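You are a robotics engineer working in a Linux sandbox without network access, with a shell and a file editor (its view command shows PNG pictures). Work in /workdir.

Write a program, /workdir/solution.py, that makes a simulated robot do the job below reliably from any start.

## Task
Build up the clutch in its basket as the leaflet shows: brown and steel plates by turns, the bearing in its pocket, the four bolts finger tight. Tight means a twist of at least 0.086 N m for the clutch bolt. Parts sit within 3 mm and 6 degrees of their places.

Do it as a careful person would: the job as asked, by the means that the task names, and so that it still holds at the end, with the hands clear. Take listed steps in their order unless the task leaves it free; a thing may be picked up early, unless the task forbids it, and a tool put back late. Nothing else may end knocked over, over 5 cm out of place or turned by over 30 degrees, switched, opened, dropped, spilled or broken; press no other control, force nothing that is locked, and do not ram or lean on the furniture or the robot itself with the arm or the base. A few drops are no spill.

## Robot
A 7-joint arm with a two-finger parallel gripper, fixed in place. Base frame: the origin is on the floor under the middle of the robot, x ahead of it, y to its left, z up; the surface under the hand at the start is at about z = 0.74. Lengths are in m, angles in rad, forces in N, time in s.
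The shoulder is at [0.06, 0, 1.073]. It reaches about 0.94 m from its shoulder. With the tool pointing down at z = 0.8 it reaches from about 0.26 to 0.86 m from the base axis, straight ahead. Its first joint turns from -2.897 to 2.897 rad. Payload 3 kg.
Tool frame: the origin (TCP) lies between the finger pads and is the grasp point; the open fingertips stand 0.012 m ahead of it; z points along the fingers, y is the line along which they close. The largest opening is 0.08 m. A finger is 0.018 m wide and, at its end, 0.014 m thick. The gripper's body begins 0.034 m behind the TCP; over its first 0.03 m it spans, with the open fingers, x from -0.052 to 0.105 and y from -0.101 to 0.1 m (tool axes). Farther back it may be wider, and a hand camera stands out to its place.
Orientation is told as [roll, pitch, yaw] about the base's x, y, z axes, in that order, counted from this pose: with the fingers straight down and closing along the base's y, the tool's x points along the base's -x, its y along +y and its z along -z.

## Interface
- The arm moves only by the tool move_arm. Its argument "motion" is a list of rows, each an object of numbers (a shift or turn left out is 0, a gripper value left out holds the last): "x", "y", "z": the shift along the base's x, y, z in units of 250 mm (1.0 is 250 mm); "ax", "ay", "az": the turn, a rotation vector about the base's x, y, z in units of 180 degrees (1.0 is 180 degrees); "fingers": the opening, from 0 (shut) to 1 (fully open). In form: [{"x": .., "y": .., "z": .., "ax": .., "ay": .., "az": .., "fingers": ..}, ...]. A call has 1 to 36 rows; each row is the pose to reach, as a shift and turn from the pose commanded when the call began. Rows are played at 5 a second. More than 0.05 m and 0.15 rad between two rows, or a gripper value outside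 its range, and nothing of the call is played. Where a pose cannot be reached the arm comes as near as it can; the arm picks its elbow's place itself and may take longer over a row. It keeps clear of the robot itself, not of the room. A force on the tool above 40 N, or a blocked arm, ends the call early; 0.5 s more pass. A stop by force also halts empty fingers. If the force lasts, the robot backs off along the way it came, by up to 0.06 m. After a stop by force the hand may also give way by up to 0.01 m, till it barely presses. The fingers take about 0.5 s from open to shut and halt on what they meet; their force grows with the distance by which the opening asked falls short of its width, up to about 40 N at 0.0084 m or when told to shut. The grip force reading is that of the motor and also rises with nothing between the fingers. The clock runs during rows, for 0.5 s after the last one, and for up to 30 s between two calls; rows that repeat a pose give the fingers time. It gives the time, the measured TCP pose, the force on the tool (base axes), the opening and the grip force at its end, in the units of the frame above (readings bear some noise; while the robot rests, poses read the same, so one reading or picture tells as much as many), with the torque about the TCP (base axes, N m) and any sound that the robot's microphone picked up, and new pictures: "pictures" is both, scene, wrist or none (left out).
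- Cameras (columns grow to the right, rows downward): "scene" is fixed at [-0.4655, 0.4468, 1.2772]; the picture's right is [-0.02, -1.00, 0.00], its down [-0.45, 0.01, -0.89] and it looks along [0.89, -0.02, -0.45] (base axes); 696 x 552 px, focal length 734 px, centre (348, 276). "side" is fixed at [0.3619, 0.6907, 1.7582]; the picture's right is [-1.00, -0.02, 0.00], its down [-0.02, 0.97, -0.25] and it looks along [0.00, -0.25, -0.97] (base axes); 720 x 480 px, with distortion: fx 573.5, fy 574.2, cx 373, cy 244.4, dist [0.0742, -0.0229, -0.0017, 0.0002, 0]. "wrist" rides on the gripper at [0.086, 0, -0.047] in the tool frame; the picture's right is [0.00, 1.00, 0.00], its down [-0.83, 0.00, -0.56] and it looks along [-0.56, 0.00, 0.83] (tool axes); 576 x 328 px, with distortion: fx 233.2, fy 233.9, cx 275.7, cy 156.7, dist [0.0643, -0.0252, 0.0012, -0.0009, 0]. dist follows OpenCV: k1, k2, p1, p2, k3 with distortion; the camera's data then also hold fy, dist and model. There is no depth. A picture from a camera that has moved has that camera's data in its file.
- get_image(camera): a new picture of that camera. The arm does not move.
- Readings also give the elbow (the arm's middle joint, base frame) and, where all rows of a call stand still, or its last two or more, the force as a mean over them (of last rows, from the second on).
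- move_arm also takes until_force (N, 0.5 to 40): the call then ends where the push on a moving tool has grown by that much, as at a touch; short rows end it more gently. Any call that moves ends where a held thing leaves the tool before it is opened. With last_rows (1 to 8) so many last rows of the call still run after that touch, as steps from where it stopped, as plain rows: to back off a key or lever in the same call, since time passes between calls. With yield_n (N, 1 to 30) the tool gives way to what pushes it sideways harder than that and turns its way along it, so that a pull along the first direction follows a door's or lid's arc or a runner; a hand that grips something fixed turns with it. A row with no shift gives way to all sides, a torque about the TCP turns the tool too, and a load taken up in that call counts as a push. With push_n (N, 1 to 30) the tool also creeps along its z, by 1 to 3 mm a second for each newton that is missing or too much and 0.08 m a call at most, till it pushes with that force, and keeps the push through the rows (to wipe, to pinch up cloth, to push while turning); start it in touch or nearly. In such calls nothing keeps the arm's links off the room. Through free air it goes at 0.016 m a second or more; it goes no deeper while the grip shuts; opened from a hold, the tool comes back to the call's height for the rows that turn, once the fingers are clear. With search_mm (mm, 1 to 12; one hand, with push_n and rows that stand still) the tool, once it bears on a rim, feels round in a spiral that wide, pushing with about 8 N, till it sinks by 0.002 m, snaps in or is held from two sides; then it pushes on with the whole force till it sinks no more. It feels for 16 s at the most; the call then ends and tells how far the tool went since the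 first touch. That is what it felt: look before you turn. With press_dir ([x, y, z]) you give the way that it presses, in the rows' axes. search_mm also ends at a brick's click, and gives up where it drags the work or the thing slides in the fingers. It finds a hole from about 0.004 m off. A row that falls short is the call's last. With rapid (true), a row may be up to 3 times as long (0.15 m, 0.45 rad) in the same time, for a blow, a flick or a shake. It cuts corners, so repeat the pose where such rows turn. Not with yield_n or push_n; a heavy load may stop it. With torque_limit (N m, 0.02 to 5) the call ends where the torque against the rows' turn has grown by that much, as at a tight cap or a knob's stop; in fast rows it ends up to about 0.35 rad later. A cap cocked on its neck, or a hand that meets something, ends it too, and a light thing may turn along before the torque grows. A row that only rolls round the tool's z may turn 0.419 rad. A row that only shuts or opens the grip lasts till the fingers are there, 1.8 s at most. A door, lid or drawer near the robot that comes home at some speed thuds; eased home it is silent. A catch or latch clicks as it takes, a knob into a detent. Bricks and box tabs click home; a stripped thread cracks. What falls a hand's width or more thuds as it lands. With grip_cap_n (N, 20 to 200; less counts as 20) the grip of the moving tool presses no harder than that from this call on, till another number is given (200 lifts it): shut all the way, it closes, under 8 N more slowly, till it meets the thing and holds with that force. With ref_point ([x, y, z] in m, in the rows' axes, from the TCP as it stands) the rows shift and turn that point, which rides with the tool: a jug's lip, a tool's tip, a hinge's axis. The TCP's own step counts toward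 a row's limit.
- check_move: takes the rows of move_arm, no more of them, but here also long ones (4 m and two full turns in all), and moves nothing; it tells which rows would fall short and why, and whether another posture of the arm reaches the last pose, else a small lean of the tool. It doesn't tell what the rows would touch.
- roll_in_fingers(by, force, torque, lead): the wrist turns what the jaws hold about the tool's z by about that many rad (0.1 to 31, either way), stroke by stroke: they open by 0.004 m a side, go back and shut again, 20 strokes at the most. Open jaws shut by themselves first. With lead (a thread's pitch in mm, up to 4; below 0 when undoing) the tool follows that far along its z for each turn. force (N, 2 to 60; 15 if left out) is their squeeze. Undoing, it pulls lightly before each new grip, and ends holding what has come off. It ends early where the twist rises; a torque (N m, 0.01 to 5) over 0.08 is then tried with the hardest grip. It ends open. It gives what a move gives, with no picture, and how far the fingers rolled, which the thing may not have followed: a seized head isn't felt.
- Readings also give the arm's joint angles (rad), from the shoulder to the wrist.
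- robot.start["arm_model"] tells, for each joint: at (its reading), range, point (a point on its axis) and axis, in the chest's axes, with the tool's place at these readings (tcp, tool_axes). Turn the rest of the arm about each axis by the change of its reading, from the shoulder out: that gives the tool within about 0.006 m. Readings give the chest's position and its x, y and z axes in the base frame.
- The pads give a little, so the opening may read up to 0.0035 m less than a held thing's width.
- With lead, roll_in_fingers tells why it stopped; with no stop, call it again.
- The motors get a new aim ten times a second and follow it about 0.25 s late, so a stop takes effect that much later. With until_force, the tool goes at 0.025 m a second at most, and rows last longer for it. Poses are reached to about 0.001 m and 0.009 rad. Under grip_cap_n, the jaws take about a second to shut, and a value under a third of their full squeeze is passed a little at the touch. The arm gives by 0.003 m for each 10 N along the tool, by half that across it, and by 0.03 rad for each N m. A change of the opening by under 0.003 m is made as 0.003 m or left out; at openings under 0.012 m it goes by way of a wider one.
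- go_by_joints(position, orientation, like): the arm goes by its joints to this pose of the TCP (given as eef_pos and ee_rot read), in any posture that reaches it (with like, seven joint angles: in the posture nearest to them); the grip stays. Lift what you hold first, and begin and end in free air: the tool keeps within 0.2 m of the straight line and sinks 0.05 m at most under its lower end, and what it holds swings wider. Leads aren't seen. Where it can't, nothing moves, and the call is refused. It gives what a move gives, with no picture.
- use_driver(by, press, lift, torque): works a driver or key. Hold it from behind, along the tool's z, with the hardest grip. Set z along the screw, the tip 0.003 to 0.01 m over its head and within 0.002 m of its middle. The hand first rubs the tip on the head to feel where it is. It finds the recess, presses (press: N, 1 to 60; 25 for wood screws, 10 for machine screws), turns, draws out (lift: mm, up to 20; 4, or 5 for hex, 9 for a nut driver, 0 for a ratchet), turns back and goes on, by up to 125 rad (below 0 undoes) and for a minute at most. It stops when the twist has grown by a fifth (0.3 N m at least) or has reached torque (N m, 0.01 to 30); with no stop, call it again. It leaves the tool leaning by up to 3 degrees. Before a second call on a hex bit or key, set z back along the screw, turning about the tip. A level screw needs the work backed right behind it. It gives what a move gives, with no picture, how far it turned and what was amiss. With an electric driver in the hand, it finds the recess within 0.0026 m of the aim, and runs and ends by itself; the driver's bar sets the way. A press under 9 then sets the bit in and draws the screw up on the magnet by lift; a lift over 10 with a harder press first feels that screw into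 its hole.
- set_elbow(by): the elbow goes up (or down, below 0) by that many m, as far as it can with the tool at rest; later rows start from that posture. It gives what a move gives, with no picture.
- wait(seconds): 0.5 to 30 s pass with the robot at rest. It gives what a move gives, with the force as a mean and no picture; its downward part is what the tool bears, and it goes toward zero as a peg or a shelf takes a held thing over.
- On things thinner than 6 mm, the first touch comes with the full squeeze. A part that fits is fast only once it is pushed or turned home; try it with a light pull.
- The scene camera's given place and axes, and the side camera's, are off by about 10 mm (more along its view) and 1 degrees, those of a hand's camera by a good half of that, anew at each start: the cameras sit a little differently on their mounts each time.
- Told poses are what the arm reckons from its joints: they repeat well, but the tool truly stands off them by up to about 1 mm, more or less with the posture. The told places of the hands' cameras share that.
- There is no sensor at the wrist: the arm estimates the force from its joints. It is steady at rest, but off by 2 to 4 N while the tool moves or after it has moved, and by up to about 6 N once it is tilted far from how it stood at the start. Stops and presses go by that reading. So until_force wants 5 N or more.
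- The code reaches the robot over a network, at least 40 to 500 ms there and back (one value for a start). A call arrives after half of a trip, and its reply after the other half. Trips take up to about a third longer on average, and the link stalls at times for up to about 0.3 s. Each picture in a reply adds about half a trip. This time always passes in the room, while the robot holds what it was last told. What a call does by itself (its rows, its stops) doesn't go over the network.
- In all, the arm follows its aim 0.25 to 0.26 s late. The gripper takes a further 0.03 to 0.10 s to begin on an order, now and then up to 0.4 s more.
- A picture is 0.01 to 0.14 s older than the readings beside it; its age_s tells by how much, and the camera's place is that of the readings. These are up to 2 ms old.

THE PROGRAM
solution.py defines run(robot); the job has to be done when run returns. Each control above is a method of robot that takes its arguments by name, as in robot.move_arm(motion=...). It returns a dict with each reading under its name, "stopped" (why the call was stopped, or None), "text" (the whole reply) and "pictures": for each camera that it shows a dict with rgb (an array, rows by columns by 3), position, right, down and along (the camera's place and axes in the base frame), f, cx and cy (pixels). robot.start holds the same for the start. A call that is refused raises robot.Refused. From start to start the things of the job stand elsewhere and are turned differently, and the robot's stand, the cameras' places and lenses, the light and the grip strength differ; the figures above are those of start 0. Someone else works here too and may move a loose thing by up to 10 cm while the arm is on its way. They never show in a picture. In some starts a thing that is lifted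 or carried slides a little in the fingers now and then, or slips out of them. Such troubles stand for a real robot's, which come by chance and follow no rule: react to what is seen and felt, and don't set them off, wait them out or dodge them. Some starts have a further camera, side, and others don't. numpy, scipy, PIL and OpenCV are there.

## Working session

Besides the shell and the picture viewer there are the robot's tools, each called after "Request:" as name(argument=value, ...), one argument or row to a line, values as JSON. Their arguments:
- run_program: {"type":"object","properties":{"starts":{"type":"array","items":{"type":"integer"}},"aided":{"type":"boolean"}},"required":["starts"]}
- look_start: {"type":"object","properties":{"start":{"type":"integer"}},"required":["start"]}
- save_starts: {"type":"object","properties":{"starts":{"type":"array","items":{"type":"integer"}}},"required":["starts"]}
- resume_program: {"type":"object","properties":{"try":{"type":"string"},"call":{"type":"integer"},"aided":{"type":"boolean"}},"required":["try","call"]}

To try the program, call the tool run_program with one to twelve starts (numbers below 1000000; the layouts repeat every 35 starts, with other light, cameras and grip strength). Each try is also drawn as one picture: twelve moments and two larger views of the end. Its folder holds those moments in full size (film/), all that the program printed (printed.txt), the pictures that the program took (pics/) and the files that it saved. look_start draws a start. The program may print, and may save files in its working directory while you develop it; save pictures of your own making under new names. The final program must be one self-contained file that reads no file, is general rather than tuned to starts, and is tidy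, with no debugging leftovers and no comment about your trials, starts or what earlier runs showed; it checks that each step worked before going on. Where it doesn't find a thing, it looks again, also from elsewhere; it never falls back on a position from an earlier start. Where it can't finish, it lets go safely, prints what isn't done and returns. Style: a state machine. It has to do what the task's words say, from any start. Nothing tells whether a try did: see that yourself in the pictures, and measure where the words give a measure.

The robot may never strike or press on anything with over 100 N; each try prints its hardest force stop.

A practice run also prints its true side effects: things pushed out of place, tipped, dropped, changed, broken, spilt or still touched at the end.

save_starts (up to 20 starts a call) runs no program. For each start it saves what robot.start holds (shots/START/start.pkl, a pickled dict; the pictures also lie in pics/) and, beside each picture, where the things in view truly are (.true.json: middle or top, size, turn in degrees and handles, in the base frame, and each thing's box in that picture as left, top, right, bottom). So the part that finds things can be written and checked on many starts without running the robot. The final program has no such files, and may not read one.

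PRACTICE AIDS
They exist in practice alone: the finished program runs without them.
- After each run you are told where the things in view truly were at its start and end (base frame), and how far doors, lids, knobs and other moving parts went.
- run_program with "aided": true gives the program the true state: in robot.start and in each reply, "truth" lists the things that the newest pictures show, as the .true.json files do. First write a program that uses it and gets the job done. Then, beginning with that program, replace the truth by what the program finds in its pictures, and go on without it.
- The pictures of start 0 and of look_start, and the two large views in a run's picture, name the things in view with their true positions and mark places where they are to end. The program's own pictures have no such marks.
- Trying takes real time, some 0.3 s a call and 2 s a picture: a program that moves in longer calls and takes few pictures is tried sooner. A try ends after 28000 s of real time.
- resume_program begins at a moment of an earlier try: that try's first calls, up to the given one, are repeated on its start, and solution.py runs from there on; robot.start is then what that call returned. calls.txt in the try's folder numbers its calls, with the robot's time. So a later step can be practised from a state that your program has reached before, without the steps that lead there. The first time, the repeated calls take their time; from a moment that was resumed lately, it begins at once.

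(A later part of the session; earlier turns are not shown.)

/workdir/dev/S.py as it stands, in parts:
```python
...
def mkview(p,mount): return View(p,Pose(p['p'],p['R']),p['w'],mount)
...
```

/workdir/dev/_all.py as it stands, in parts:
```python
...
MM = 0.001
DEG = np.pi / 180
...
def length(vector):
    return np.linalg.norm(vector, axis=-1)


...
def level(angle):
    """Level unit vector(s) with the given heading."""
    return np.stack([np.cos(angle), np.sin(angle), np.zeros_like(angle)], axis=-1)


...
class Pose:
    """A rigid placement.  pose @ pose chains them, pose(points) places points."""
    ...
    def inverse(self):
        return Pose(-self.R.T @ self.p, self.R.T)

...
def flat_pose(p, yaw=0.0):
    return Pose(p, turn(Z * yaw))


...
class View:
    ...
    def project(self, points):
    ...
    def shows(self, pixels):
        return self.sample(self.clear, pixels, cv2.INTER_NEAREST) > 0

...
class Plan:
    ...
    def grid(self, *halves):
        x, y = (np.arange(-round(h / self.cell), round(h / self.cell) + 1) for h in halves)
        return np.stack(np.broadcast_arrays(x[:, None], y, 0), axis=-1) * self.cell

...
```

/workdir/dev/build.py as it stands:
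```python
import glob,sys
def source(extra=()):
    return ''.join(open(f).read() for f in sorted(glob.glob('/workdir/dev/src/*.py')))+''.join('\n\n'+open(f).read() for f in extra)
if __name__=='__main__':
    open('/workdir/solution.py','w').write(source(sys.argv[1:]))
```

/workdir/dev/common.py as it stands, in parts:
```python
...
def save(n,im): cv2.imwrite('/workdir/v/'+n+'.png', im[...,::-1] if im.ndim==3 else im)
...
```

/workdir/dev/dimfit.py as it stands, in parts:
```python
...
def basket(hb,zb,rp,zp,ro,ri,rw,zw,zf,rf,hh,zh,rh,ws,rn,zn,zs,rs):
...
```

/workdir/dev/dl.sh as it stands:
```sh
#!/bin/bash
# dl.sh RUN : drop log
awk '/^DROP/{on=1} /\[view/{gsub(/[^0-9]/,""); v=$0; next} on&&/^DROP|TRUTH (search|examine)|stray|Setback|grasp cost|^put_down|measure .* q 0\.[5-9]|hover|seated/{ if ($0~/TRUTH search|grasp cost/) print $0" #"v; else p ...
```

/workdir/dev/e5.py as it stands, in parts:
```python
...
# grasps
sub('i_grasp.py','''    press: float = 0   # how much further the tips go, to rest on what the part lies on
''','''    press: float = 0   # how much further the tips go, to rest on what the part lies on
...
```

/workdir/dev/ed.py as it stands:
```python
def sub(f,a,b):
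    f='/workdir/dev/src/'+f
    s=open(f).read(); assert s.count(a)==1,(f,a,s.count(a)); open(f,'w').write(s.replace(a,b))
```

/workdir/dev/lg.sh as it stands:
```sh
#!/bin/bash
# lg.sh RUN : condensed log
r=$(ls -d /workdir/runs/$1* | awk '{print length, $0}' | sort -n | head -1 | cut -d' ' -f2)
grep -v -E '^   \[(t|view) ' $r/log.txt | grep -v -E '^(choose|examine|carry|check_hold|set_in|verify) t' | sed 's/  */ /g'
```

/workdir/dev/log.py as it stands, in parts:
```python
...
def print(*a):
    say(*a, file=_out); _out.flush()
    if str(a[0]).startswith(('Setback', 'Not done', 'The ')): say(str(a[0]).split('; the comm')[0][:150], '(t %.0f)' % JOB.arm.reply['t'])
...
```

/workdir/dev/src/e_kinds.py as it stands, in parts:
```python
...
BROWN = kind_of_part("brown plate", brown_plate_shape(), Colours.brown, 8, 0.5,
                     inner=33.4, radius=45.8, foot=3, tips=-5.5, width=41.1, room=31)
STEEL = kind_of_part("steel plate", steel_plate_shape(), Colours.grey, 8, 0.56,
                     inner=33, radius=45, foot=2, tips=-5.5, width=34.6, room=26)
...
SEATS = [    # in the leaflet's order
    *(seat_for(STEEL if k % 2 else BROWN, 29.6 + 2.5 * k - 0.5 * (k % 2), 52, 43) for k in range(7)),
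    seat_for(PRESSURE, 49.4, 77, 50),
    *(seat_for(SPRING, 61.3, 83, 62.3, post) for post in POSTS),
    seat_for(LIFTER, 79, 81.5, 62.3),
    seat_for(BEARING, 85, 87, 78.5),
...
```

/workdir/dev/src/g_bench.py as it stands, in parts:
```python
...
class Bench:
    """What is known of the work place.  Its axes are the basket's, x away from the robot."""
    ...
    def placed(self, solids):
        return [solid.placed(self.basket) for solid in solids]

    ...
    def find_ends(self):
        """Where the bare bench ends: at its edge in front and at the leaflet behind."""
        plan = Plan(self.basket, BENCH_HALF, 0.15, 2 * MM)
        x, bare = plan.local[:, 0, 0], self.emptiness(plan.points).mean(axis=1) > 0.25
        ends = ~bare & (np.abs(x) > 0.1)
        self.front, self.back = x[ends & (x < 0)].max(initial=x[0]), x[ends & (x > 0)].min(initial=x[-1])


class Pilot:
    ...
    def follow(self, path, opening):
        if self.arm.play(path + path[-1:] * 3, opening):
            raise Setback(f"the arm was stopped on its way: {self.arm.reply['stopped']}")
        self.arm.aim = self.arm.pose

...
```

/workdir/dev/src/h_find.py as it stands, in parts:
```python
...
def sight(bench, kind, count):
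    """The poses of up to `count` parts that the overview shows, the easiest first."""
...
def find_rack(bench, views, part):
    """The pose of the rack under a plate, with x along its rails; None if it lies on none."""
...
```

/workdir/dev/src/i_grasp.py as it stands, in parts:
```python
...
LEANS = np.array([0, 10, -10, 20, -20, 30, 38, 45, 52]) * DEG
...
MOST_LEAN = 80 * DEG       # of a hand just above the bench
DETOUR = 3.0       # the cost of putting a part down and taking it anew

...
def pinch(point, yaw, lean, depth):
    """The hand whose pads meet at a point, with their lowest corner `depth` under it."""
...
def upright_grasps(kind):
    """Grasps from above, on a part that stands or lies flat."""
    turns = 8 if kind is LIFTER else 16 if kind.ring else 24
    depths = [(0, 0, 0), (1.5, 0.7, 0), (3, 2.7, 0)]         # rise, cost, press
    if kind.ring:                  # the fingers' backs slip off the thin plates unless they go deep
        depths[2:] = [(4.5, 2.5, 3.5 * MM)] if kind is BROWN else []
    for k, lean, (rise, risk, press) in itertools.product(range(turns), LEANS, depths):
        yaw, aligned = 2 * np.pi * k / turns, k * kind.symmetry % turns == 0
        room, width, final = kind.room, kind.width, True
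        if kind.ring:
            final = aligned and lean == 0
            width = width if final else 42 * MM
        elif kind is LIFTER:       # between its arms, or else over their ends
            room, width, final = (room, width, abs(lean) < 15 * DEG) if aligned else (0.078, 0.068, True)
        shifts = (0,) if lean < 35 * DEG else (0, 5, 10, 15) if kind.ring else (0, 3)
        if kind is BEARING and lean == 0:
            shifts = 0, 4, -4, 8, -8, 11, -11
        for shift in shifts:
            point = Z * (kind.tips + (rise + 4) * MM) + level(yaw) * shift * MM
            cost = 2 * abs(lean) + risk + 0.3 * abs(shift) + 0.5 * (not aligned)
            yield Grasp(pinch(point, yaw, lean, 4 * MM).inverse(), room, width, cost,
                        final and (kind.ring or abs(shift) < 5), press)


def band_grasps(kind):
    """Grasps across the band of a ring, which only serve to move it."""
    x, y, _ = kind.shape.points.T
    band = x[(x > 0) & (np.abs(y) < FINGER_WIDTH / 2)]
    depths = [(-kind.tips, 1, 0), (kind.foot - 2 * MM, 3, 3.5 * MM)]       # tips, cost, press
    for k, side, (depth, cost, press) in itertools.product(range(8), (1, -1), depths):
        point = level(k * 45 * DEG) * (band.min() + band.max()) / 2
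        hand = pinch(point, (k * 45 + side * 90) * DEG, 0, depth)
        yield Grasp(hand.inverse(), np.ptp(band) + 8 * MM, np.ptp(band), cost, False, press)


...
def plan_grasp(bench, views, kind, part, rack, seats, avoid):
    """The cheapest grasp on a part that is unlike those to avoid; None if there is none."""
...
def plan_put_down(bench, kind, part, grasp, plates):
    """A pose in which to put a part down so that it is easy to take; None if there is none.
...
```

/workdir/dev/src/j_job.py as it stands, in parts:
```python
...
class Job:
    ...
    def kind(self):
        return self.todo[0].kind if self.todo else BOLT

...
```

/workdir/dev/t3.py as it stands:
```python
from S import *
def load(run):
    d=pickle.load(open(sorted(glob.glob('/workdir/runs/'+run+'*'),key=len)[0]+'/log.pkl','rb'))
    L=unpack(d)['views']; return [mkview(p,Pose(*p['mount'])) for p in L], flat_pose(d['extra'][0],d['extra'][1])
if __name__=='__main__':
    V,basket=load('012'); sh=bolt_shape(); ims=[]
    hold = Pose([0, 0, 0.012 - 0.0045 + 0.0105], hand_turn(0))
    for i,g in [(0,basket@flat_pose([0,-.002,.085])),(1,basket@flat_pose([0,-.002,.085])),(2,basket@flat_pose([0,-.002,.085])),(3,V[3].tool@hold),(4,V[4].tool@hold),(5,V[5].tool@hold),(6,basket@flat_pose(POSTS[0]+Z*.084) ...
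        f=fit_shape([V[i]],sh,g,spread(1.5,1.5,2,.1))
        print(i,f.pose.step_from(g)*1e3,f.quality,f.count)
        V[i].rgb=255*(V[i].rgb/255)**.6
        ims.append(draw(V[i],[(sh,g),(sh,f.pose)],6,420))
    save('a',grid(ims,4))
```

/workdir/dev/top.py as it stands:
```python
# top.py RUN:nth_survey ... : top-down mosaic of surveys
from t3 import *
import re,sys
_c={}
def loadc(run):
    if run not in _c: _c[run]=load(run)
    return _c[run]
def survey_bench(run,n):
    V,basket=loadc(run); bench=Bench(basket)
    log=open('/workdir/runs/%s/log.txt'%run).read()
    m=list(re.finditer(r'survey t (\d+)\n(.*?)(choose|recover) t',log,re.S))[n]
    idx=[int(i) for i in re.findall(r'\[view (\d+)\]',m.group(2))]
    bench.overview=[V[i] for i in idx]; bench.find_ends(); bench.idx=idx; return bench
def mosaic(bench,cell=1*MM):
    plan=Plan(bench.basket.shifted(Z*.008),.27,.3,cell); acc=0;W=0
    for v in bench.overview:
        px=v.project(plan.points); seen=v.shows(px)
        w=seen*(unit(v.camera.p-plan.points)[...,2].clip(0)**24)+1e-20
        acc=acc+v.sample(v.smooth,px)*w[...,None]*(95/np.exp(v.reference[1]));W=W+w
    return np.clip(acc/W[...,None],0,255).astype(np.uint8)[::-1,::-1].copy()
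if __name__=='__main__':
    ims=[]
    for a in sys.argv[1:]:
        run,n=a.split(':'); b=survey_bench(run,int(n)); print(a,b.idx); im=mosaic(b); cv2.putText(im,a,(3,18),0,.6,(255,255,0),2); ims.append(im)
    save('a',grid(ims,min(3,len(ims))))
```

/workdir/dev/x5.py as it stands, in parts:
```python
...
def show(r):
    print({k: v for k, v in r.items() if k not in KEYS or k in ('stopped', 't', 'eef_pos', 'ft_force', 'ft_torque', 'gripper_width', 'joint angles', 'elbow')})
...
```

```bash
cd /workdir/dev; ./lg.sh 029_start22 | grep -B12 -A3 'brown plate has slipped' | cut -c1-160; for r in ../runs/028_start* ../runs/029_start*; do grep -h 'grasp cost' $r/log.txt | head -12 | grep 'final False' | grep 'room 31\|room 26' | sed "s|^|${r: -10}|" | cut -c1-130; done
```

```text
 in hand q 0.80 n 115 moved [ 0.04 -0.06 0.02 -2.08 0.28 -0.47] slide 0.1
 off by [ 0.01 -0.16 -0.44 -2.58 -0.11 -0.62]
 part at [ 0.22 0.36 67.66]
 searched, part at [ 0.15 -0.54 50.26]
 seated q 0.69 n 126 off [ 0.17 -0.48 -0.65 0.47 0.54 -3.36]
 face 1.00 n 42
 measure brown plate q 0.82 at [-168.71 216.25 12.64] tilt 11.2
plan t 269
 rack 0.44 at [-131.61 221.66 0. ] yaw 0
 grasp cost 4.22 own 1.02 final False twist 41 lean 8 r 551 yaw 88 room 31 obstruction 0.00 tips 5.6
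pick t 269
 hover q 0.86 n 145 moved [ 0.32 -0.21 0.22 3.48 0.39 0.43]
Setback: the brown plate has slipped out of the fingers
recover t 287
search_basket t 292
 stray brown plate q 0.12 n 586 cloud [ -15. -107.5 15. ] at [ -18.8 -108.83 14.93] tilt 49.8
28_start70   grasp cost 11.43 own 1.37 final False twist 54 lean 15 r 737 yaw 42 room 26 obstruction 4.77 tips 2.9
28_start70   grasp cost 10.54 own 1.37 final False twist -32 lean 15 r 743 yaw -42 room 26 obstruction 2.95 tips 2.9
28_start70   grasp cost 4.20 own 1.20 final False twist 44 lean 20 r 778 yaw 67 room 31 obstruction 0.00 tips 7.6
28_start73   grasp cost 5.41 own 1.37 final False twist 132 lean 11 r 639 yaw 124 room 26 obstruction 0.43 tips 5.4
28_start76   grasp cost 4.33 own 1.20 final False twist 118 lean 9 r 436 yaw 91 room 26 obstruction 0.00 tips 6.0
28_start77   grasp cost 4.34 own 1.02 final False twist 9 lean 3 r 741 yaw -5 room 26 obstruction 0.25 tips 4.4
28_start78   grasp cost 6.51 own 2.00 final False twist 167 lean 31 r 823 yaw 153 room 26 obstruction 0.00 tips 2.6
28_start80   grasp cost 3.42 own 0.35 final False twist 4 lean 6 r 765 yaw -1 room 26 obstruction 0.00 tips 2.3
28_start80   grasp cost 3.83 own 0.70 final False twist -30 lean 23 r 847 yaw -5 room 31 obstruction 0.00 tips 2.0
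28_start81   grasp cost 4.05 own 1.02 final False twist 30 lean 2 r 595 yaw 4 room 26 obstruction 0.00 tips 5.3
28_start81   grasp cost 4.97 own 1.83 final False twist 129 lean 38 r 833 yaw 112 room 26 obstruction 0.00 tips 6.3
28_start81   grasp cost 3.81 own 0.70 final False twist 108 lean 20 r 737 yaw 88 room 26 obstruction 0.00 tips 6.5
28_start81   grasp cost 9.21 own 3.75 final False twist 162 lean 30 r 846 yaw 176 room 31 obstruction 2.26 tips 10.9
28_start83   grasp cost 4.70 own 1.20 final False twist 45 lean 20 r 833 yaw 67 room 31 obstruction 0.00 tips 7.8
28_start83   grasp cost 3.92 own 0.35 final False twist 4 lean 6 r 797 yaw -5 room 26 obstruction 0.00 tips 1.6
28_start84   grasp cost 4.07 own 1.02 final False twist 17 lean 2 r 749 yaw 0 room 26 obstruction 0.00 tips 5.1
28_start85   grasp cost 6.47 own 2.50 final False twist 170 lean 31 r 801 yaw 162 room 26 obstruction 0.75 tips 3.2
28_start85   grasp cost 4.20 own 1.20 final False twist 46 lean 20 r 825 yaw 67 room 31 obstruction 0.00 tips 8.0
29_start16   grasp cost 4.30 own 0.70 final False twist 102 lean 20 r 800 yaw 91 room 26 obstruction 0.00 tips 6.6
29_start16   grasp cost 9.79 own 1.57 final False twist 159 lean 45 r 870 yaw 180 room 31 obstruction 5.02 tips 7.7
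29_start17   grasp cost 4.57 own 1.02 final False twist 18 lean 2 r 380 yaw 7 room 26 obstruction 0.00 tips 5.0
29_start17   grasp cost 4.47 own 1.37 final False twist -12 lean 20 r 405 yaw 7 room 26 obstruction 0.00 tips 8.2
29_start19   grasp cost 3.71 own 0.70 final False twist 51 lean 20 r 592 yaw 87 room 31 obstruction 0.00 tips 7.3
29_start19   grasp cost 4.25 own 1.20 final False twist 15 lean 14 r 792 yaw 7 room 26 obstruction 0.00 tips 1.2
29_start19   grasp cost 4.71 own 1.20 final False twist 41 lean 20 r 832 yaw 67 room 31 obstruction 0.00 tips 7.8
29_start21   grasp cost 4.03 own 1.02 final False twist 39 lean 2 r 609 yaw 2 room 26 obstruction 0.00 tips 5.0
29_start21   grasp cost 9.44 own 2.99 final False twist 141 lean 45 r 850 yaw 121 room 26 obstruction 0.20 tips 3.0
29_start22   grasp cost 4.22 own 1.02 final False twist 41 lean 8 r 551 yaw 88 room 31 obstruction 0.00 tips 5.6
29_start22   grasp cost 4.90 own 1.87 final False twist 27 lean 12 r 550 yaw 73 room 31 obstruction 0.00 tips 6.4
29_start25   grasp cost 4.92 own 1.37 final False twist 21 lean 12 r 825 yaw 2 room 26 obstruction 0.00 tips 5.2
29_start25   grasp cost 3.75 own 0.70 final False twist 75 lean 20 r 793 yaw 90 room 31 obstruction 0.00 tips 7.7
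29_start26   grasp cost 4.16 own 1.05 final False twist -22 lean 30 r 500 yaw -1 room 31 obstruction 0.00 tips 7.5
29_start28   grasp cost 5.44 own 2.22 final False twist 168 lean 23 r 841 yaw 154 room 26 obstruction 0.00 tips 2.8
29_start28   grasp cost 8.36 own 3.40 final False twist 30 lean 20 r 841 yaw 45 room 31 obstruction 0.75 tips 10.9
29_start28   grasp cost 4.72 own 1.55 final False twist 141 lean 30 r 834 yaw 157 room 31 obstruction 0.00 tips 7.9
29_start29   grasp cost 7.56 own 3.90 final False twist -24 lean 12 r 564 yaw -23 room 31 obstruction 0.00 tips 7.6
29_start29   grasp cost 6.13 own 3.05 final False twist -3 lean 8 r 560 yaw -3 room 31 obstruction 0.00 tips 5.7
29_start29   grasp cost 3.75 own 0.70 final False twist 14 lean 20 r 831 yaw -1 room 26 obstruction 0.00 tips 6.6
29_start29   grasp cost 4.26 own 1.05 final False twist 164 lean 30 r 852 yaw -180 room 31 obstruction 0.00 tips 7.7
29_start30   grasp cost 3.39 own 0.35 final False twist 71 lean 10 r 793 yaw 90 room 31 obstruction 0.00 tips 7.5
```

```bash
cd /workdir/dev; cat > e6.py <<'EOF'
from ed import sub
sub('i_grasp.py','''        depths[2:] = [(4.5, 2.5, 3.5 * MM)] if kind is BROWN else []
    for k, lean, (rise, risk, press) in itertools.product(range(turns), LEANS, depths):
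''','''        depths[2:] = [(4.5, 3.5, PRESS)] if kind is BROWN else []
    for k, lean, (rise, risk, press) in itertools.product(range(turns), LEANS, depths):
        if press and lean:
            continue
''')
sub('i_grasp.py','''    depths = [(-kind.tips, 1, 0), (kind.foot - 2 * MM, 3, 3.5 * MM)]       # tips, cost, press
    for k, side, (depth, cost, press) in itertools.product(range(8), (1, -1), depths):
        point = level(k * 45 * DEG) * (band.min() + band.max()) / 2
        hand = pinch(point, (k * 45 + side * 90) * DEG, 0, depth)
''','''    ways = [(lean, -kind.tips, 0.6 + 2 * abs(lean), 0) for lean in LEANS]     # lean, depth, cost, press
    ways.append((0, kind.foot - 2 * MM, 3, PRESS))
    for k, side, (lean, depth, cost, press) in itertools.product(range(8), (1, -1), ways):
        point = level(k * 45 * DEG) * (band.min() + band.max()) / 2 - Z * kind.foot / 2
        hand = pinch(point, (k * 45 + side * 90) * DEG, lean, depth - kind.foot / 2)
''')
sub('i_grasp.py','''DETOUR = 3.0 ''','''PRESS = 3 * MM             # takes tips that are planned 2 mm over a support down onto it
DETOUR = 3.0         ''')
EOF
python3 e6.py
cat > u6.py <<'EOF'
from top import *
import time,re,_all,sys
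from multiprocessing import Pool
def one(run):
    out=[]; res=[run]
    _all.print=lambda a:out.append(a) if 'grasp' in a else None
    bench=survey_bench(run,0)
    S={k:sight(bench,k,sum(x.kind is k for x in SEATS)) for k in (BROWN,STEEL)}
    if len(S[BROWN])+len(S[STEEL])!=7: res.append('  COUNT %d %d'%(len(S[BROWN]),len(S[STEEL])))
    for seat in SEATS[:7]:
        k=seat.kind
        if not S[k]: continue
        p=S[k].pop(0)
        V=sorted([v for v in bench.overview if v.shows(v.project(p.p[None]))[0]],key=lambda v:length(v.camera.p-p.p))[:3]
        rack=find_rack(bench,V,p)
        if rack: bench.racks.append(rack)
        t0=time.time(); g=plan_grasp(bench,V,k,p,rack,[seat],[]); x=''
        if g and not g.final:
            q=plan_put_down(bench,k,p,g,S[BROWN]+S[STEEL]); x='-> '+(str((bench.basket.inverse()(q.p)[:2]*1e3).round()) if q else 'NONE')
        dt=time.time()-t0
        if not g or 'NONE' in x or float(out[-1].split()[2])>5.5 or dt>6 or g.press:
            res.append('  %s %s t%.0f %s %s %s %.1fs'%(k.name[:5],(bench.basket.inverse()(p.p)[:2]*1e3).round(),p.tilt/DEG,out[-1][14:].replace('obstruction','ob') if g else 'NONE',x,'PRESS' if g and g.press else '',dt))
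    return '\n'.join(res) if len(res)>1 else ''
if __name__=='__main__':
    runs=[r.split('/')[-1] for r in sorted(glob.glob('/workdir/runs/02[89]_*')+glob.glob('/workdir/runs/030_start3*'))]
    for r in Pool(4).imap(one,runs):
        if r: print(r)
EOF
nproc; OMP_NUM_THREADS=1 OPENBLAS_NUM_THREADS=1 python3 u6.py
```

```text
Shell command timed out.
Tool interaction exceeded 880.0 seconds.
```

```bash

```

```text
(no output)
```

```bash
nproc; free -g | head -2; ps aux | grep u6.py | grep -v grep | cut -c1-120; cd /workdir/dev; grep -n 'PRESS\b' src/i_grasp.py; ls -la u6.py
```

```text
2
               total        used        free      shared  buff/cache   available
Mem:               3           0           3           0           0           3
8:PRESS = 3 * MM             # takes tips that are planned 2 mm over a support down onto it
41:        depths[2:] = [(4.5, 3.5, PRESS)] if kind is BROWN else []
67:    ways.append((0, kind.foot - 2 * MM, 3, PRESS))
-rw-r--r-- 1 agent agent 1503 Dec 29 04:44 u6.py
```

```bash
cd /workdir/dev; cat S.py common.py | head -60
```

```text
from common import *
import build
open('/workdir/dev/_all.py','w').write(build.source())
from _all import *
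np.set_printoptions(suppress=True,linewidth=170,precision=2)
NOM=Pose([.086,0,-.0479],np.array([[0,1,0],[-.827,0,-.5622],[-.5622,0,.827]]).T)
def mkview(p,mount): return View(p,Pose(p['p'],p['R']),p['w'],mount)
def draw(view,items,k=3,size=None,gain=1.0,centre=None):
    im=np.clip(up(view.rgb,k)*gain,0,255).astype(np.uint8); allp=[]
    for n,(shape,pose) in enumerate(items):
        _,px,nr,b=seen_outline(view,shape,pose); allp.append(px)
        for q,m in zip(px,nr):
            c=(q+.5)*k-.5; t=np.array([m[1],-m[0]])*1.5
            cv2.line(im,tuple(((c-t)*16).astype(int)),tuple(((c+t)*16).astype(int)),[(255,255,0),(0,255,255),(255,0,255)][n%3],1,cv2.LINE_AA,4)
    if size:
        a=allp[0] if len(allp[0]) else view.project(items[0][1].p)[None]; c=((a.min(0)+a.max(0))/2 if centre is None else view.project(centre))*k
        im=cv2.getRectSubPix(im,(size,size),(float(round(c[0]))+.5,float(round(c[1]))+.5))
    return im
import pickle, json, glob, os, numpy as np, cv2
def start(s): return pickle.load(open(f'/workdir/shots/{s}/start.pkl','rb'))
def truth(s):
    out=[]
    for f in glob.glob(f'/workdir/shots/{s}/pics/*.true.json'):
        for t in json.load(open(f))['things']:
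            if not any(o['name']==t['name'] and o['centre']==t['centre'] for o in out): out.append(t)
    return out
def save(n,im): cv2.imwrite('/workdir/v/'+n+'.png', im[...,::-1] if im.ndim==3 else im)
def up(im,k): return cv2.resize(im,None,fx=k,fy=k,interpolation=cv2.INTER_CUBIC)
def grid(ims,n):
    h=max(i.shape[0] for i in ims); w=max(i.shape[1] for i in ims)
    out=np.zeros((h*((len(ims)+n-1)//n),w*n,3),np.uint8)
    for k,i in enumerate(ims):
        if i.ndim==2: i=np.dstack([i]*3)
        out[k//n*h:k//n*h+i.shape[0],k%n*w:k%n*w+i.shape[1]]=i
    return out
def unpack(d):
    for p in d['views']:
        if p.get('rgb') is None: p['rgb']=cv2.imdecode(p['jpg'],cv2.IMREAD_COLOR)
    return d
```

```bash
cd /workdir/dev; cat > R.py <<'EOF'
# lazy access to a run's views
from S import *
import re, sys, _all
class Run:
    def __init__(self, name):
        d = pickle.load(open('/workdir/runs/%s/log.pkl' % name, 'rb'))
        self.L = d['views']; self.basket = flat_pose(d['extra'][0], d['extra'][1])
        self.log = open('/workdir/runs/%s/log.txt' % name).read()
    def __getitem__(self, i):
        if not isinstance(i, int): return [self[k] for k in i]
        p = dict(self.L[i]); p['rgb'] = cv2.imdecode(p['jpg'], cv2.IMREAD_COLOR)
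        return mkview(p, Pose(*p['mount']))
    def bench(self, n=0, done=0):
        bench = Bench(self.basket)
        m = list(re.finditer(r'survey t (\d+)\n(.*?)(choose|recover) t', self.log, re.S))[n]
        bench.idx = [int(i) for i in re.findall(r'\[view (\d+)\]', m.group(2))]
        bench.overview = self[bench.idx]; bench.find_ends()
        for s in SEATS[:done]: bench.built += bench.placed(s.filled)
        return bench
    def truth(self, i, key):
        t = self.L[i]['truth']; t = t if isinstance(t, list) else sum((list(v) for v in t.values()), [])
        return [((self.basket.inverse()(np.array(x['centre'])) * 1e3).round(1), x.get('tilt', 0)) for x in t if key in x['name']]
def runs(pattern): return [r.split('/')[-1] for r in sorted(glob.glob('/workdir/runs/' + pattern))]
EOF
cat > u6.py <<'EOF'
from R import *
import time
def one(run):
    out=[]; res=[run]
    _all.print=lambda a:out.append(a) if 'grasp' in a else None
    bench=Run(run).bench()
    S={k:sight(bench,k,sum(x.kind is k for x in SEATS)) for k in (BROWN,STEEL)}
    if len(S[BROWN])+len(S[STEEL])!=7: res.append('  COUNT %d %d'%(len(S[BROWN]),len(S[STEEL])))
    for seat in SEATS[:7]:
        k=seat.kind
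        if not S[k]: continue
        p=S[k].pop(0)
        V=sorted([v for v in bench.overview if v.shows(v.project(p.p[None]))[0]],key=lambda v:length(v.camera.p-p.p))[:3]
        rack=find_rack(bench,V,p)
        if rack: bench.racks.append(rack)
        t0=time.time(); g=plan_grasp(bench,V,k,p,rack,[seat],[]); x=''
        if g and not g.final:
            q=plan_put_down(bench,k,p,g,S[BROWN]+S[STEEL]); x='-> '+(str((bench.basket.inverse()(q.p)[:2]*1e3).round()) if q else 'NONE')
        dt=time.time()-t0
        if not g or 'NONE' in x or float(out[-1].split()[2])>5.5 or dt>6 or g.press:
            res.append('  %s %s t%.0f %s %s %s %.1fs'%(k.name[:5],(bench.basket.inverse()(p.p)[:2]*1e3).round(),p.tilt/DEG,out[-1][14:].replace('obstruction','ob') if g else 'NONE',x,'PRESS' if g and g.press else '',dt))
    return '\n'.join(res)
for run in runs('02[89]_*')+runs('030_start3*'): print(one(run),flush=True)
EOF
OMP_NUM_THREADS=1 OPENBLAS_NUM_THREADS=1 timeout 540 python3 u6.py | tr '\n' '|' | sed 's/|0/ 0/g' | tr '|' '\n'
```

```text
Traceback (most recent call last):
  File "/workdir/dev/u6.py", line 23, in <module>
    for run in runs('02[89]_*')+runs('030_start3*'): print(one(run),flush=True)
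                                                           ~~~^^^^^
  File "/workdir/dev/u6.py", line 5, in one
    _all.print=lambda a:out.append(a) if 'grasp' in a else None
    ^^^^
NameError: name '_all' is not defined. Did you mean: 'all'?
```

```bash
cd /workdir/dev; sed -i 's/^import time$/import time, _all/' u6.py; OMP_NUM_THREADS=1 OPENBLAS_NUM_THREADS=1 timeout 540 python3 u6.py | tr '\n' '|' | sed 's/|0/ 0/g' | tr '|' '\n'
```

```text
028_start70 028_start72 028_start73 028_start75 028_start76 028_start77 028_start78 028_start80 028_start81 028_start83 028_start84 028_start85 029_start16
  brown [121. 222.] t1 6.12 own 3.00 final False twist -25 lean 1 r 617 yaw -0 room 26 ob 0.00 tips 11.3 -> [  8. 222.] PRESS 0.7s 029_start17 029_start19 029_start20 029_start21
  steel [ 133. -230.] t11 6.01 own 3.00 final False twist 50 lean 11 r 424 yaw 1 room 23 ob 0.00 tips 95.8 -> [  37. -226.] PRESS 0.6s 029_start22 029_start23 029_start25 029_start26 029_start28 029_start29 029_start30 030_start31 030_start32 030_start34
```

```bash
cd /workdir/dev; cat > e7.py <<'EOF'
from ed import sub
sub('i_grasp.py','''    ways = [(lean, -kind.tips, 0.6 + 2 * abs(lean), 0) for lean in LEANS]     # lean, depth, cost, press
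    ways.append((0, kind.foot - 2 * MM, 3, PRESS))
    for k, side, (lean, depth, cost, press) in itertools.product(range(8), (1, -1), ways):
        point = level(k * 45 * DEG) * (band.min() + band.max()) / 2 - Z * kind.foot / 2
        hand = pinch(point, (k * 45 + side * 90) * DEG, lean, depth - kind.foot / 2)
''','''    ways = [(lean, kind.tips, 0.6 + 2 * abs(lean), 0) for lean in LEANS]     # lean, tips, cost, press
    ways.append((0, 2 * MM - kind.foot, 3, PRESS))
    for k, side, (lean, tips, cost, press) in itertools.product(range(8), (1, -1), ways):
        point = level(k * 45 * DEG) * (band.min() + band.max()) / 2 + Z * (tips + 4 * MM)
        hand = pinch(point, (k * 45 + side * 90) * DEG, lean, 4 * MM)
''')
EOF
python3 e7.py; sed -i 's/>5.5 or dt>6/>4.9 or dt>6/' u6.py; OMP_NUM_THREADS=1 OPENBLAS_NUM_THREADS=1 timeout 540 python3 u6.py | tr '\n' '|' | sed 's/|0/ 0/g' | tr '|' '\n'
```

```text
028_start70 028_start72 028_start73 028_start75 028_start76 028_start77 028_start78 028_start80 028_start81 028_start83 028_start84 028_start85 029_start16
  brown [121. 222.] t1 10.22 own 1.93 final False twist 162 lean 38 r 857 yaw 180 room 26 ob 5.09 tips 5.5 -> [-22. 222.]  0.9s 029_start17 029_start19 029_start20 029_start21
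  steel [ 133. -230.] t11 8.63 own 2.32 final False twist 141 lean 44 r 850 yaw 121 room 26 ob 1.50 tips 1.9 -> [  37. -226.]  0.6s 029_start22 029_start23 029_start25 029_start26 029_start28 029_start29 029_start30 030_start31 030_start32 030_start34
```

```bash
cd /workdir/dev; for s in 20 25 28 29; do echo "== $s"; ./dl.sh 029_start$s | head -22; done
```

```text
== 20
DROP lifter at 29 mm
 stray lifter q 0.30 n 694 cloud [-22.5 17.5 72.5] at [-20.98 17.76 70.44] tilt 134.4
 T [-20. 15. 73.] tilt 37 #95
Setback: no lifter is in sight
 stray lifter q 0.29 n 723 cloud [-22.5 17.5 72.5] at [-23.06 14.41 73.65] tilt 44.4
 T [-20. 15. 73.] tilt 37 #112
Setback: no lifter is in sight
 stray lifter q 0.73 n 745 cloud [-20. 15. 72.5] at [-21.25 13.85 74.92] tilt 37.0
 T [-20. 15. 73.] tilt 37 #129
 G 1.64 final True twist 13 lean 9 r 556 yaw 33 room 78 ob 0.00 tips 64.8 #129
 hover q 0.78 n 144
Setback: the hand was stopped on its way up: stopped in row 3: the force on the tool passed its limit at 40 N (the readi
put_down t 758
 T [-19. 18. 61.] tilt 19
Setback: the lifter is not where it was
 stray lifter q 0.85 n 637 cloud [-22.5 17.5 62.5] at [-17.69 17.19 58.33] tilt 161.5
 T [-19. 18. 61.] tilt 19 #137
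Setback: the lifter cannot be reached
Setback: no lifter is in sight
 stray lifter q 0.84 n 639 cloud [-15. 17.5 65. ] at [-17.48 17.37 58.29] tilt 161.5
 T [-19. 18. 61.] tilt 19 #154
Setback: the lifter cannot be reached
== 25
DROP lifter at 58 mm
 stray lifter q 0.35 n 523 cloud [-105. 60. 35.] at [-111.07 59.82 34.08] tilt 61.1
 T [-140. 69. 4.] tilt 178 #101
 measure lifter q 0.87 at [-140.42 67.61 0.26] tilt 178.9
 measure lifter q 0.89 at [-140.18 67.33 0.67] tilt 178.7
 T [-140. 69. 4.] tilt 178
 G 15.22 final False twist 60 lean 25 r 497 yaw 64 room 28 ob 9.47 tips 2.1 #115
 hover q 0.88 n 140
Setback: the fingers do not get at the lifter
 measure lifter q 0.89 at [-140.17 67.3 0.83] tilt 178.6
 measure lifter q 0.90 at [-140.2 67.05 0.94] tilt 178.5
 T [-140. 69. 4.] tilt 178
 G 16.27 final False twist -33 lean 20 r 491 yaw -26 room 28 ob 9.54 tips 1.2 #130
 hover q 0.90 n 140
Setback: the fingers do not get at the lifter
 measure lifter q 0.88 at [-140.47 67.39 0.42] tilt 179.0
 measure lifter q 0.88 at [-140.24 67.38 0.94] tilt 178.7
 T [-140. 69. 4.] tilt 178
 G 16.08 final False twist -30 lean 25 r 528 yaw -25 room 28 ob 8.64 tips 1.7 #145
 hover q 0.83 n 140
Setback: the fingers do not get at the lifter
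 measure lifter q 0.93 at [-140.32 67.28 0.62] tilt 178.3
== 28
DROP lifter at 33 mm
 stray lifter q 0.26 n 685 cloud [-100. 60. 25.] at [-101.91 60.72 25.8 ] tilt 44.4
 T [-116. 63. 8.] tilt 167 #110
 measure lifter q 0.80 at [-116.74 64.2 5.84] tilt 166.6
 measure lifter q 0.95 at [-116.52 63.7 6.31] tilt 167.1
 T [-116. 63. 8.] tilt 167
 G 12.47 final False twist 187 lean 26 r 558 yaw -170 room 28 ob 4.69 tips 6.6 #124
 hover q 0.88 n 140
put_down t 834
 measure lifter q 0.95 at [-68.17 123.47 0.79] tilt 179.9
 T [-68. 123. 2.] tilt 180
 G 7.60 final False twist -52 lean 20 r 652 yaw -43 room 28 ob 0.42 tips 2.0 #127
 hover q 0.82 n 140
put_down t 871
 measure lifter q 0.96 at [-64.5 144.97 0.31] tilt 179.8
 T [-64. 144. 2.] tilt 180
 G 6.91 final False twist 138 lean 25 r 627 yaw 151 room 28 ob 0.00 tips 1.5 #130
 hover q 0.91 n 140
put_down t 901
 T [ 31. 126. 2.] tilt 0
Setback: the lifter is not where it was
 stray lifter q 0.24 n 518 cloud [ 25. 102.5 22.5] at [ 26.65 105.99 21.99] tilt 43.7
== 29
DROP lifter at 14 mm
 stray lifter q 0.28 n 700 cloud [-17.5 -2.5 77.5] at [-18.06 -0.19 74.8 ] tilt 176.0
 T [-12. 4. 80.] tilt 9 #113
Setback: no lifter is in sight
 stray lifter q 0.26 n 700 cloud [-17.5 0. 80. ] at [-15.57 1.14 76.75] tilt 175.9
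 T [-12. 4. 80.] tilt 9 #130
Setback: no lifter is in sight
 stray lifter q 0.26 n 700 cloud [-17.5 0. 80. ] at [-15.7 0.86 76.95] tilt 175.1
 T [-12. 4. 80.] tilt 9 #147
Setback: no lifter is in sight
 stray lifter q 0.27 n 780 cloud [-17.5 0. 80. ] at [-17.4 0.12 81.36] tilt 4.7
 T [-12. 4. 80.] tilt 9 #164
Setback: no lifter is in sight
 stray lifter q 0.27 n 780 cloud [-17.5 0. 80. ] at [-17.71 -0.1 81.37] tilt 4.2
 T [-12. 4. 80.] tilt 9 #181
Setback: no lifter is in sight
 stray lifter q 0.26 n 700 cloud [-17.5 0. 80. ] at [-15.58 1.25 76.83] tilt 175.8
 T [-12. 4. 80.] tilt 9 #198
Setback: no lifter is in sight
 stray lifter q 0.27 n 700 cloud [-17.5 0. 80. ] at [-15.6 1.26 76.81] tilt 174.6
 T [-12. 4. 80.] tilt 9 #215
Setback: no lifter is in sight
```

```bash
cd /workdir/dev; for r in ../runs/0[12][0-9]_start* ../runs/03*_start*; do [ -f $r/log.txt ] || continue; awk -v r=${r##*/} '/slipped out|left the tool|leaves the tool|has slid/{s=$0; n=0; want=1} want&&/(measure|stray) .* q 0\.[6-9]/{gsub(/  +/," "); print r, substr(s,1,62), "=>", $0; want=0}' $r/log.txt; done | sed 's/Setback: //; s/the arm was stopped on its way: //' | cut -c1-170
```

```text
026_start59 the steel plate has slipped out of the fingers =>  measure steel plate q 0.96 at [ 111.1 -198.85 12.18] tilt 0.0
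027_start47 The spring has slid in the fingers. =>  measure spring q 0.75 at [ 66.9 117.69 12.03] tilt 0.1
027_start47 The spring has slid in the fingers. =>  measure spring q 0.75 at [145.52 136.12 11.87] tilt 0.1
027_start68 stopped in row 3: the =>  measure lifter plate q 0.88 at [-69.23 119.62 6.03] tilt 0.1
028_start73 the hand was stopped on its way up: stopped in row 4: =>  measure lifter plate q 0.88 at [-75.15 107.53 6.39] tilt 0.1
028_start76 stopped in row 11: th =>  measure bearing q 0.88 at [-104.33 -90.18 9.84] tilt 0.1
028_start77 stopped in row 15: th =>  measure bearing q 0.79 at [-61.52 -79.85 9.68] tilt 0.0
028_start78 stopped in row 24: th =>  measure bolt q 0.60 at [ 40.68 -119.9 14.67] tilt 0.1
029_start21 stopped in row 15: th =>  measure lifter plate q 0.68 at [-109.61 129.34 5.34] tilt 167.2
029_start22 the brown plate has slipped out of the fingers =>  measure brown plate q 0.75 at [119.42 221.75 12.56] tilt 0.5
031_start34 the brown plate has slipped out of the fingers =>  measure brown plate q 0.66 at [-67.54 198.03 12.28] tilt 0.2
```

```bash
cd /workdir/dev; cat > show.py <<'EOF'
# show.py RUN:view:x,y,z ... : crops round a point of the basket's frame
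from R import *
ims=[]; c={}
for a in sys.argv[1:]:
    run,idx,p=a.split(':'); r=c.setdefault(run,None) or Run(run); c[run]=r
    for i in idx.split(','):
        v=r[int(i)]; P=r.basket(np.array(list(map(float,p.split(','))))*MM); d=length(v.camera.p-P)
        k=3.6*d/0.15; im=np.clip(up(v.rgb,k)*min(1.6,100/np.exp(v.reference[1])),0,255).astype(np.uint8); q=v.project(P[None])[0]*k
        im=cv2.getRectSubPix(im,(560,480),(float(q[0]),float(q[1]))); im=cv2.resize(im,(420,360),interpolation=cv2.INTER_AREA)
        cv2.putText(im,run[9:]+' #'+i,(3,18),0,.6,(255,255,0),2); ims.append(im)
save('a',grid(ims,min(4,len(ims))))
EOF
timeout 200 python3 show.py 029_start20:127,129,135,137:-18,16,65 029_start25:113,114:-140,69,4 029_start29:111,113:-12,4,80
```

```text
(no output)
```

View /workdir/v/a.png

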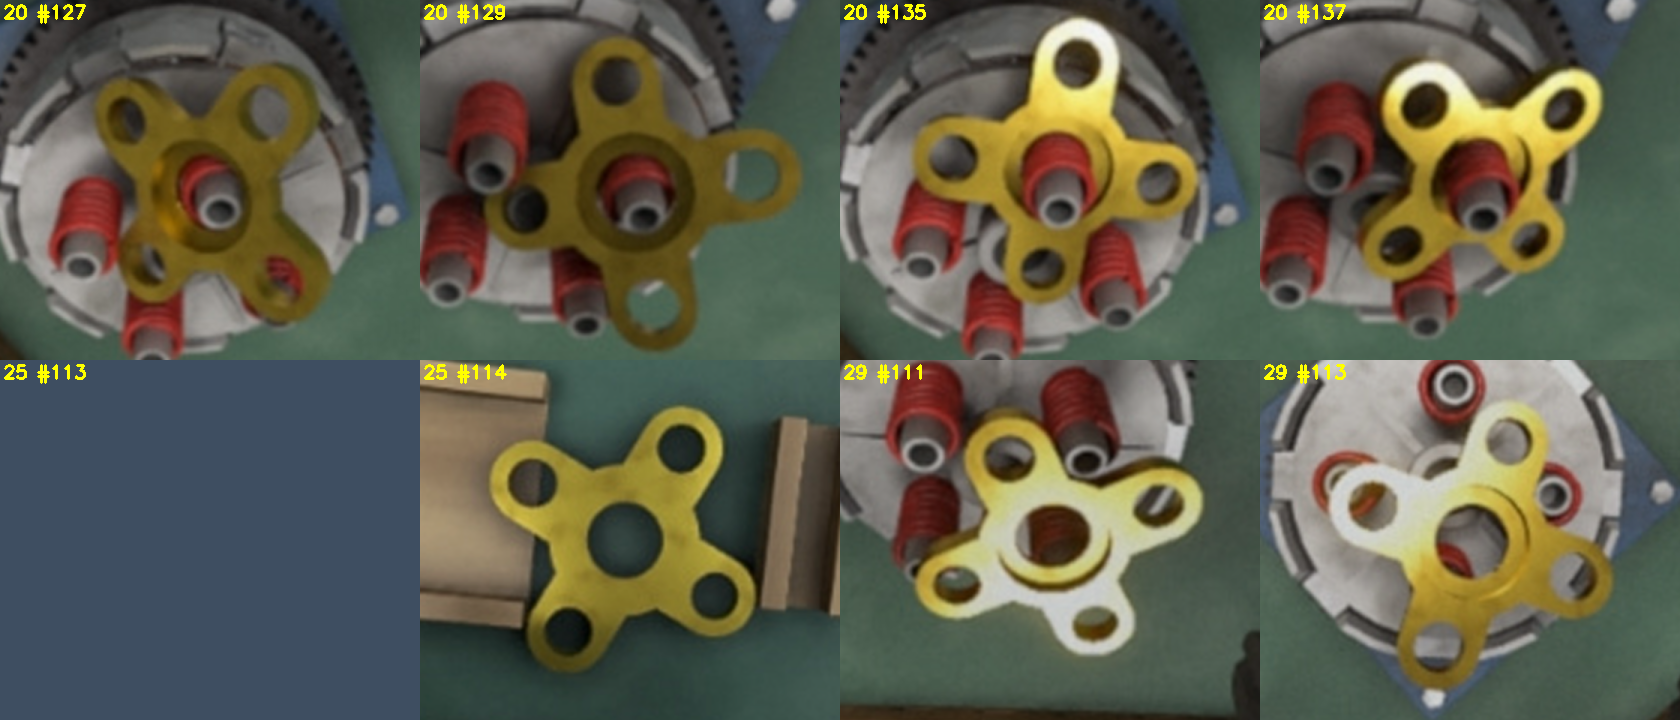

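```bash
cd /workdir/dev; ./dl.sh 029_start28 | sed -n 23,62p; echo == 22; ./dl.sh 029_start22 | grep -v 'no lifter' | head -24; echo == 16;  ./dl.sh 029_start16 | head -24
```

```text
 T [ 31. 126. 2.] tilt 0 #138
 measure lifter q 0.76 at [ 29.82 126.84 5.79] tilt 0.1
 measure lifter q 0.88 at [ 30.23 126.39 6.08] tilt 0.2
 T [ 31. 126. 2.] tilt 0
 G 0.33 final True twist -102 lean 0 r 734 yaw -93 room 54 ob 0.00 tips 1.0 #152
 hover q 0.88 n 156
DROP lifter at 50 mm
 stray lifter q 0.59 n 193 cloud [-77.5 105. 65. ] at [-76.36 109.59 66.84] tilt 35.3
 T [ 26. 166. 8.] tilt 10 #161
 G 0.14 final True twist 11 lean 35 r 627 yaw 17 room 54 ob 0.00 tips 38.7 #161
 hover q 0.05 n 147
Setback: the lifter is not under the hand
 measure lifter q 0.85 at [ 25.86 166.39 11.75] tilt 9.8
 measure lifter q 0.88 at [ 25.76 166.46 11.82] tilt 9.6
 T [ 26. 166. 8.] tilt 10
 G 0.57 final True twist 85 lean 10 r 737 yaw 97 room 78 ob 0.00 tips 4.3 #176
 hover q 0.89 n 156
DROP lifter at 74 mm
 stray lifter q 0.65 n 639 cloud [ 0. 80. 30.] at [-0.01 82.45 26.96] tilt 90.0
 T [ 0. 79. 26.] tilt 90 #185
Setback: the lifter cannot be reached
Setback: no lifter is in sight
 stray lifter q 0.65 n 640 cloud [ 0. 80. 30.] at [-0.22 82.4 27.37] tilt 90.1
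 T [ 0. 79. 26.] tilt 90 #202
Setback: the lifter cannot be reached
Setback: no lifter is in sight
 stray lifter q 0.63 n 641 cloud [ 0. 80. 30.] at [-0.04 82.61 26.93] tilt 90.0
 T [ 0. 79. 26.] tilt 90 #219
Setback: the lifter cannot be reached
Setback: no lifter is in sight
 stray lifter q 0.63 n 637 cloud [ 0. 80. 30.] at [-0.22 82.49 26.65] tilt 90.0
 T [ 0. 79. 26.] tilt 90 #236
Setback: the lifter cannot be reached
Setback: no lifter is in sight
 stray lifter q 0.66 n 639 cloud [ 0. 80. 30.] at [-0.08 82.29 27.34] tilt 90.0
 T [ 0. 79. 26.] tilt 90 #253
Setback: the lifter cannot be reached
Setback: no lifter is in sight
 stray lifter q 0.64 n 639 cloud [ 0. 80. 30.] at [-0.26 82.44 27.09] tilt 90.1
 T [ 0. 79. 26.] tilt 90 #270
== 22
DROP lifter at 58 mm
 stray lifter q 0.29 n 527 cloud [-102.5 47.5 27.5] at [-101.7 46.06 23.86] tilt 138.4
 T [-127. 52. 10.] tilt 167 #120
 measure lifter q 0.74 at [-127.28 51.36 7.46] tilt 167.6
 measure lifter q 0.92 at [-127.32 51.17 6.53] tilt 167.9
 T [-127. 52. 10.] tilt 167
 G 8.47 final False twist -14 lean 27 r 504 yaw 18 room 28 ob 0.40 tips 3.5 #134
 hover q 0.82 n 140
put_down t 978
 measure lifter q 0.96 at [-45.83 120.35 -0.07] tilt 179.9
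 G 8.54 final False twist -80 lean 20 r 590 yaw -51 room 28 ob 1.32 tips 1.1 #137
 hover q 0.82 n 140
put_down t 1026
 measure lifter q 0.95 at [-81.37 119.13 1.54] tilt 179.7
 G 10.51 final False twist 35 lean 20 r 576 yaw 69 room 28 ob 2.98 tips 2.7 #140
 hover q 0.87 n 140
put_down t 1066
 measure lifter q 0.97 at [-86.71 140.09 0.2 ] tilt 179.9
 G 6.94 final False twist 161 lean 25 r 541 yaw -162 room 28 ob 0.00 tips 1.4 #143
 hover q 0.90 n 140
put_down t 1105
 T [-121. -193. 12.] tilt 17
Setback: the lifter is not where it was
 T [-121. -193. 12.] tilt 17 #151
== 16
DROP lifter at 63 mm
 stray lifter q 0.35 n 429 cloud [ 22.5 -105. 12.5] at [ 25.01 -103.84 9.51] tilt 117.8
 T [-166. 86. 9.] tilt 13 #101
 measure lifter q 0.87 at [-164.8 84.66 12.72] tilt 12.7
 measure lifter q 0.85 at [-165.04 84.65 12.17] tilt 12.9
 T [-166. 86. 9.] tilt 13
 G 4.45 final True twist 36 lean 8 r 558 yaw 54 room 78 ob 3.58 tips 1.6 #115
 hover q 0.88 n 156
DROP lifter at 69 mm
 stray lifter q 0.87 n 655 cloud [-90. 25. 15.] at [-91.41 28.54 10.56] tilt 10.6
 T [-93. 30. 8.] tilt 11 #124
 G 4.74 final False twist -10 lean 9 r 617 yaw 1 room 54 ob 0.27 tips 7.7 #124
 hover q 0.84 n 156
put_down t 806
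 measure lifter q 0.87 at [-63.41 124.67 5.95] tilt 0.0
 T [-64. 126. 3.] tilt 0
 G 0.44 final True twist 57 lean 10 r 667 yaw 76 room 54 ob 0.00 tips 0.9 #127
 hover q 0.88 n 156
DROP lifter at 40 mm
 stray lifter q 0.31 n 473 cloud [-90. 102.5 25. ] at [-91.23 102.05 21.47] tilt 135.5
 T [-102. 128. 8.] tilt 168 #136
 measure lifter q 0.84 at [-101.37 127.52 4.97] tilt 168.4
 measure lifter q 0.91 at [-101.43 127.37 5.21] tilt 168.8
 T [-102. 128. 8.] tilt 168
```

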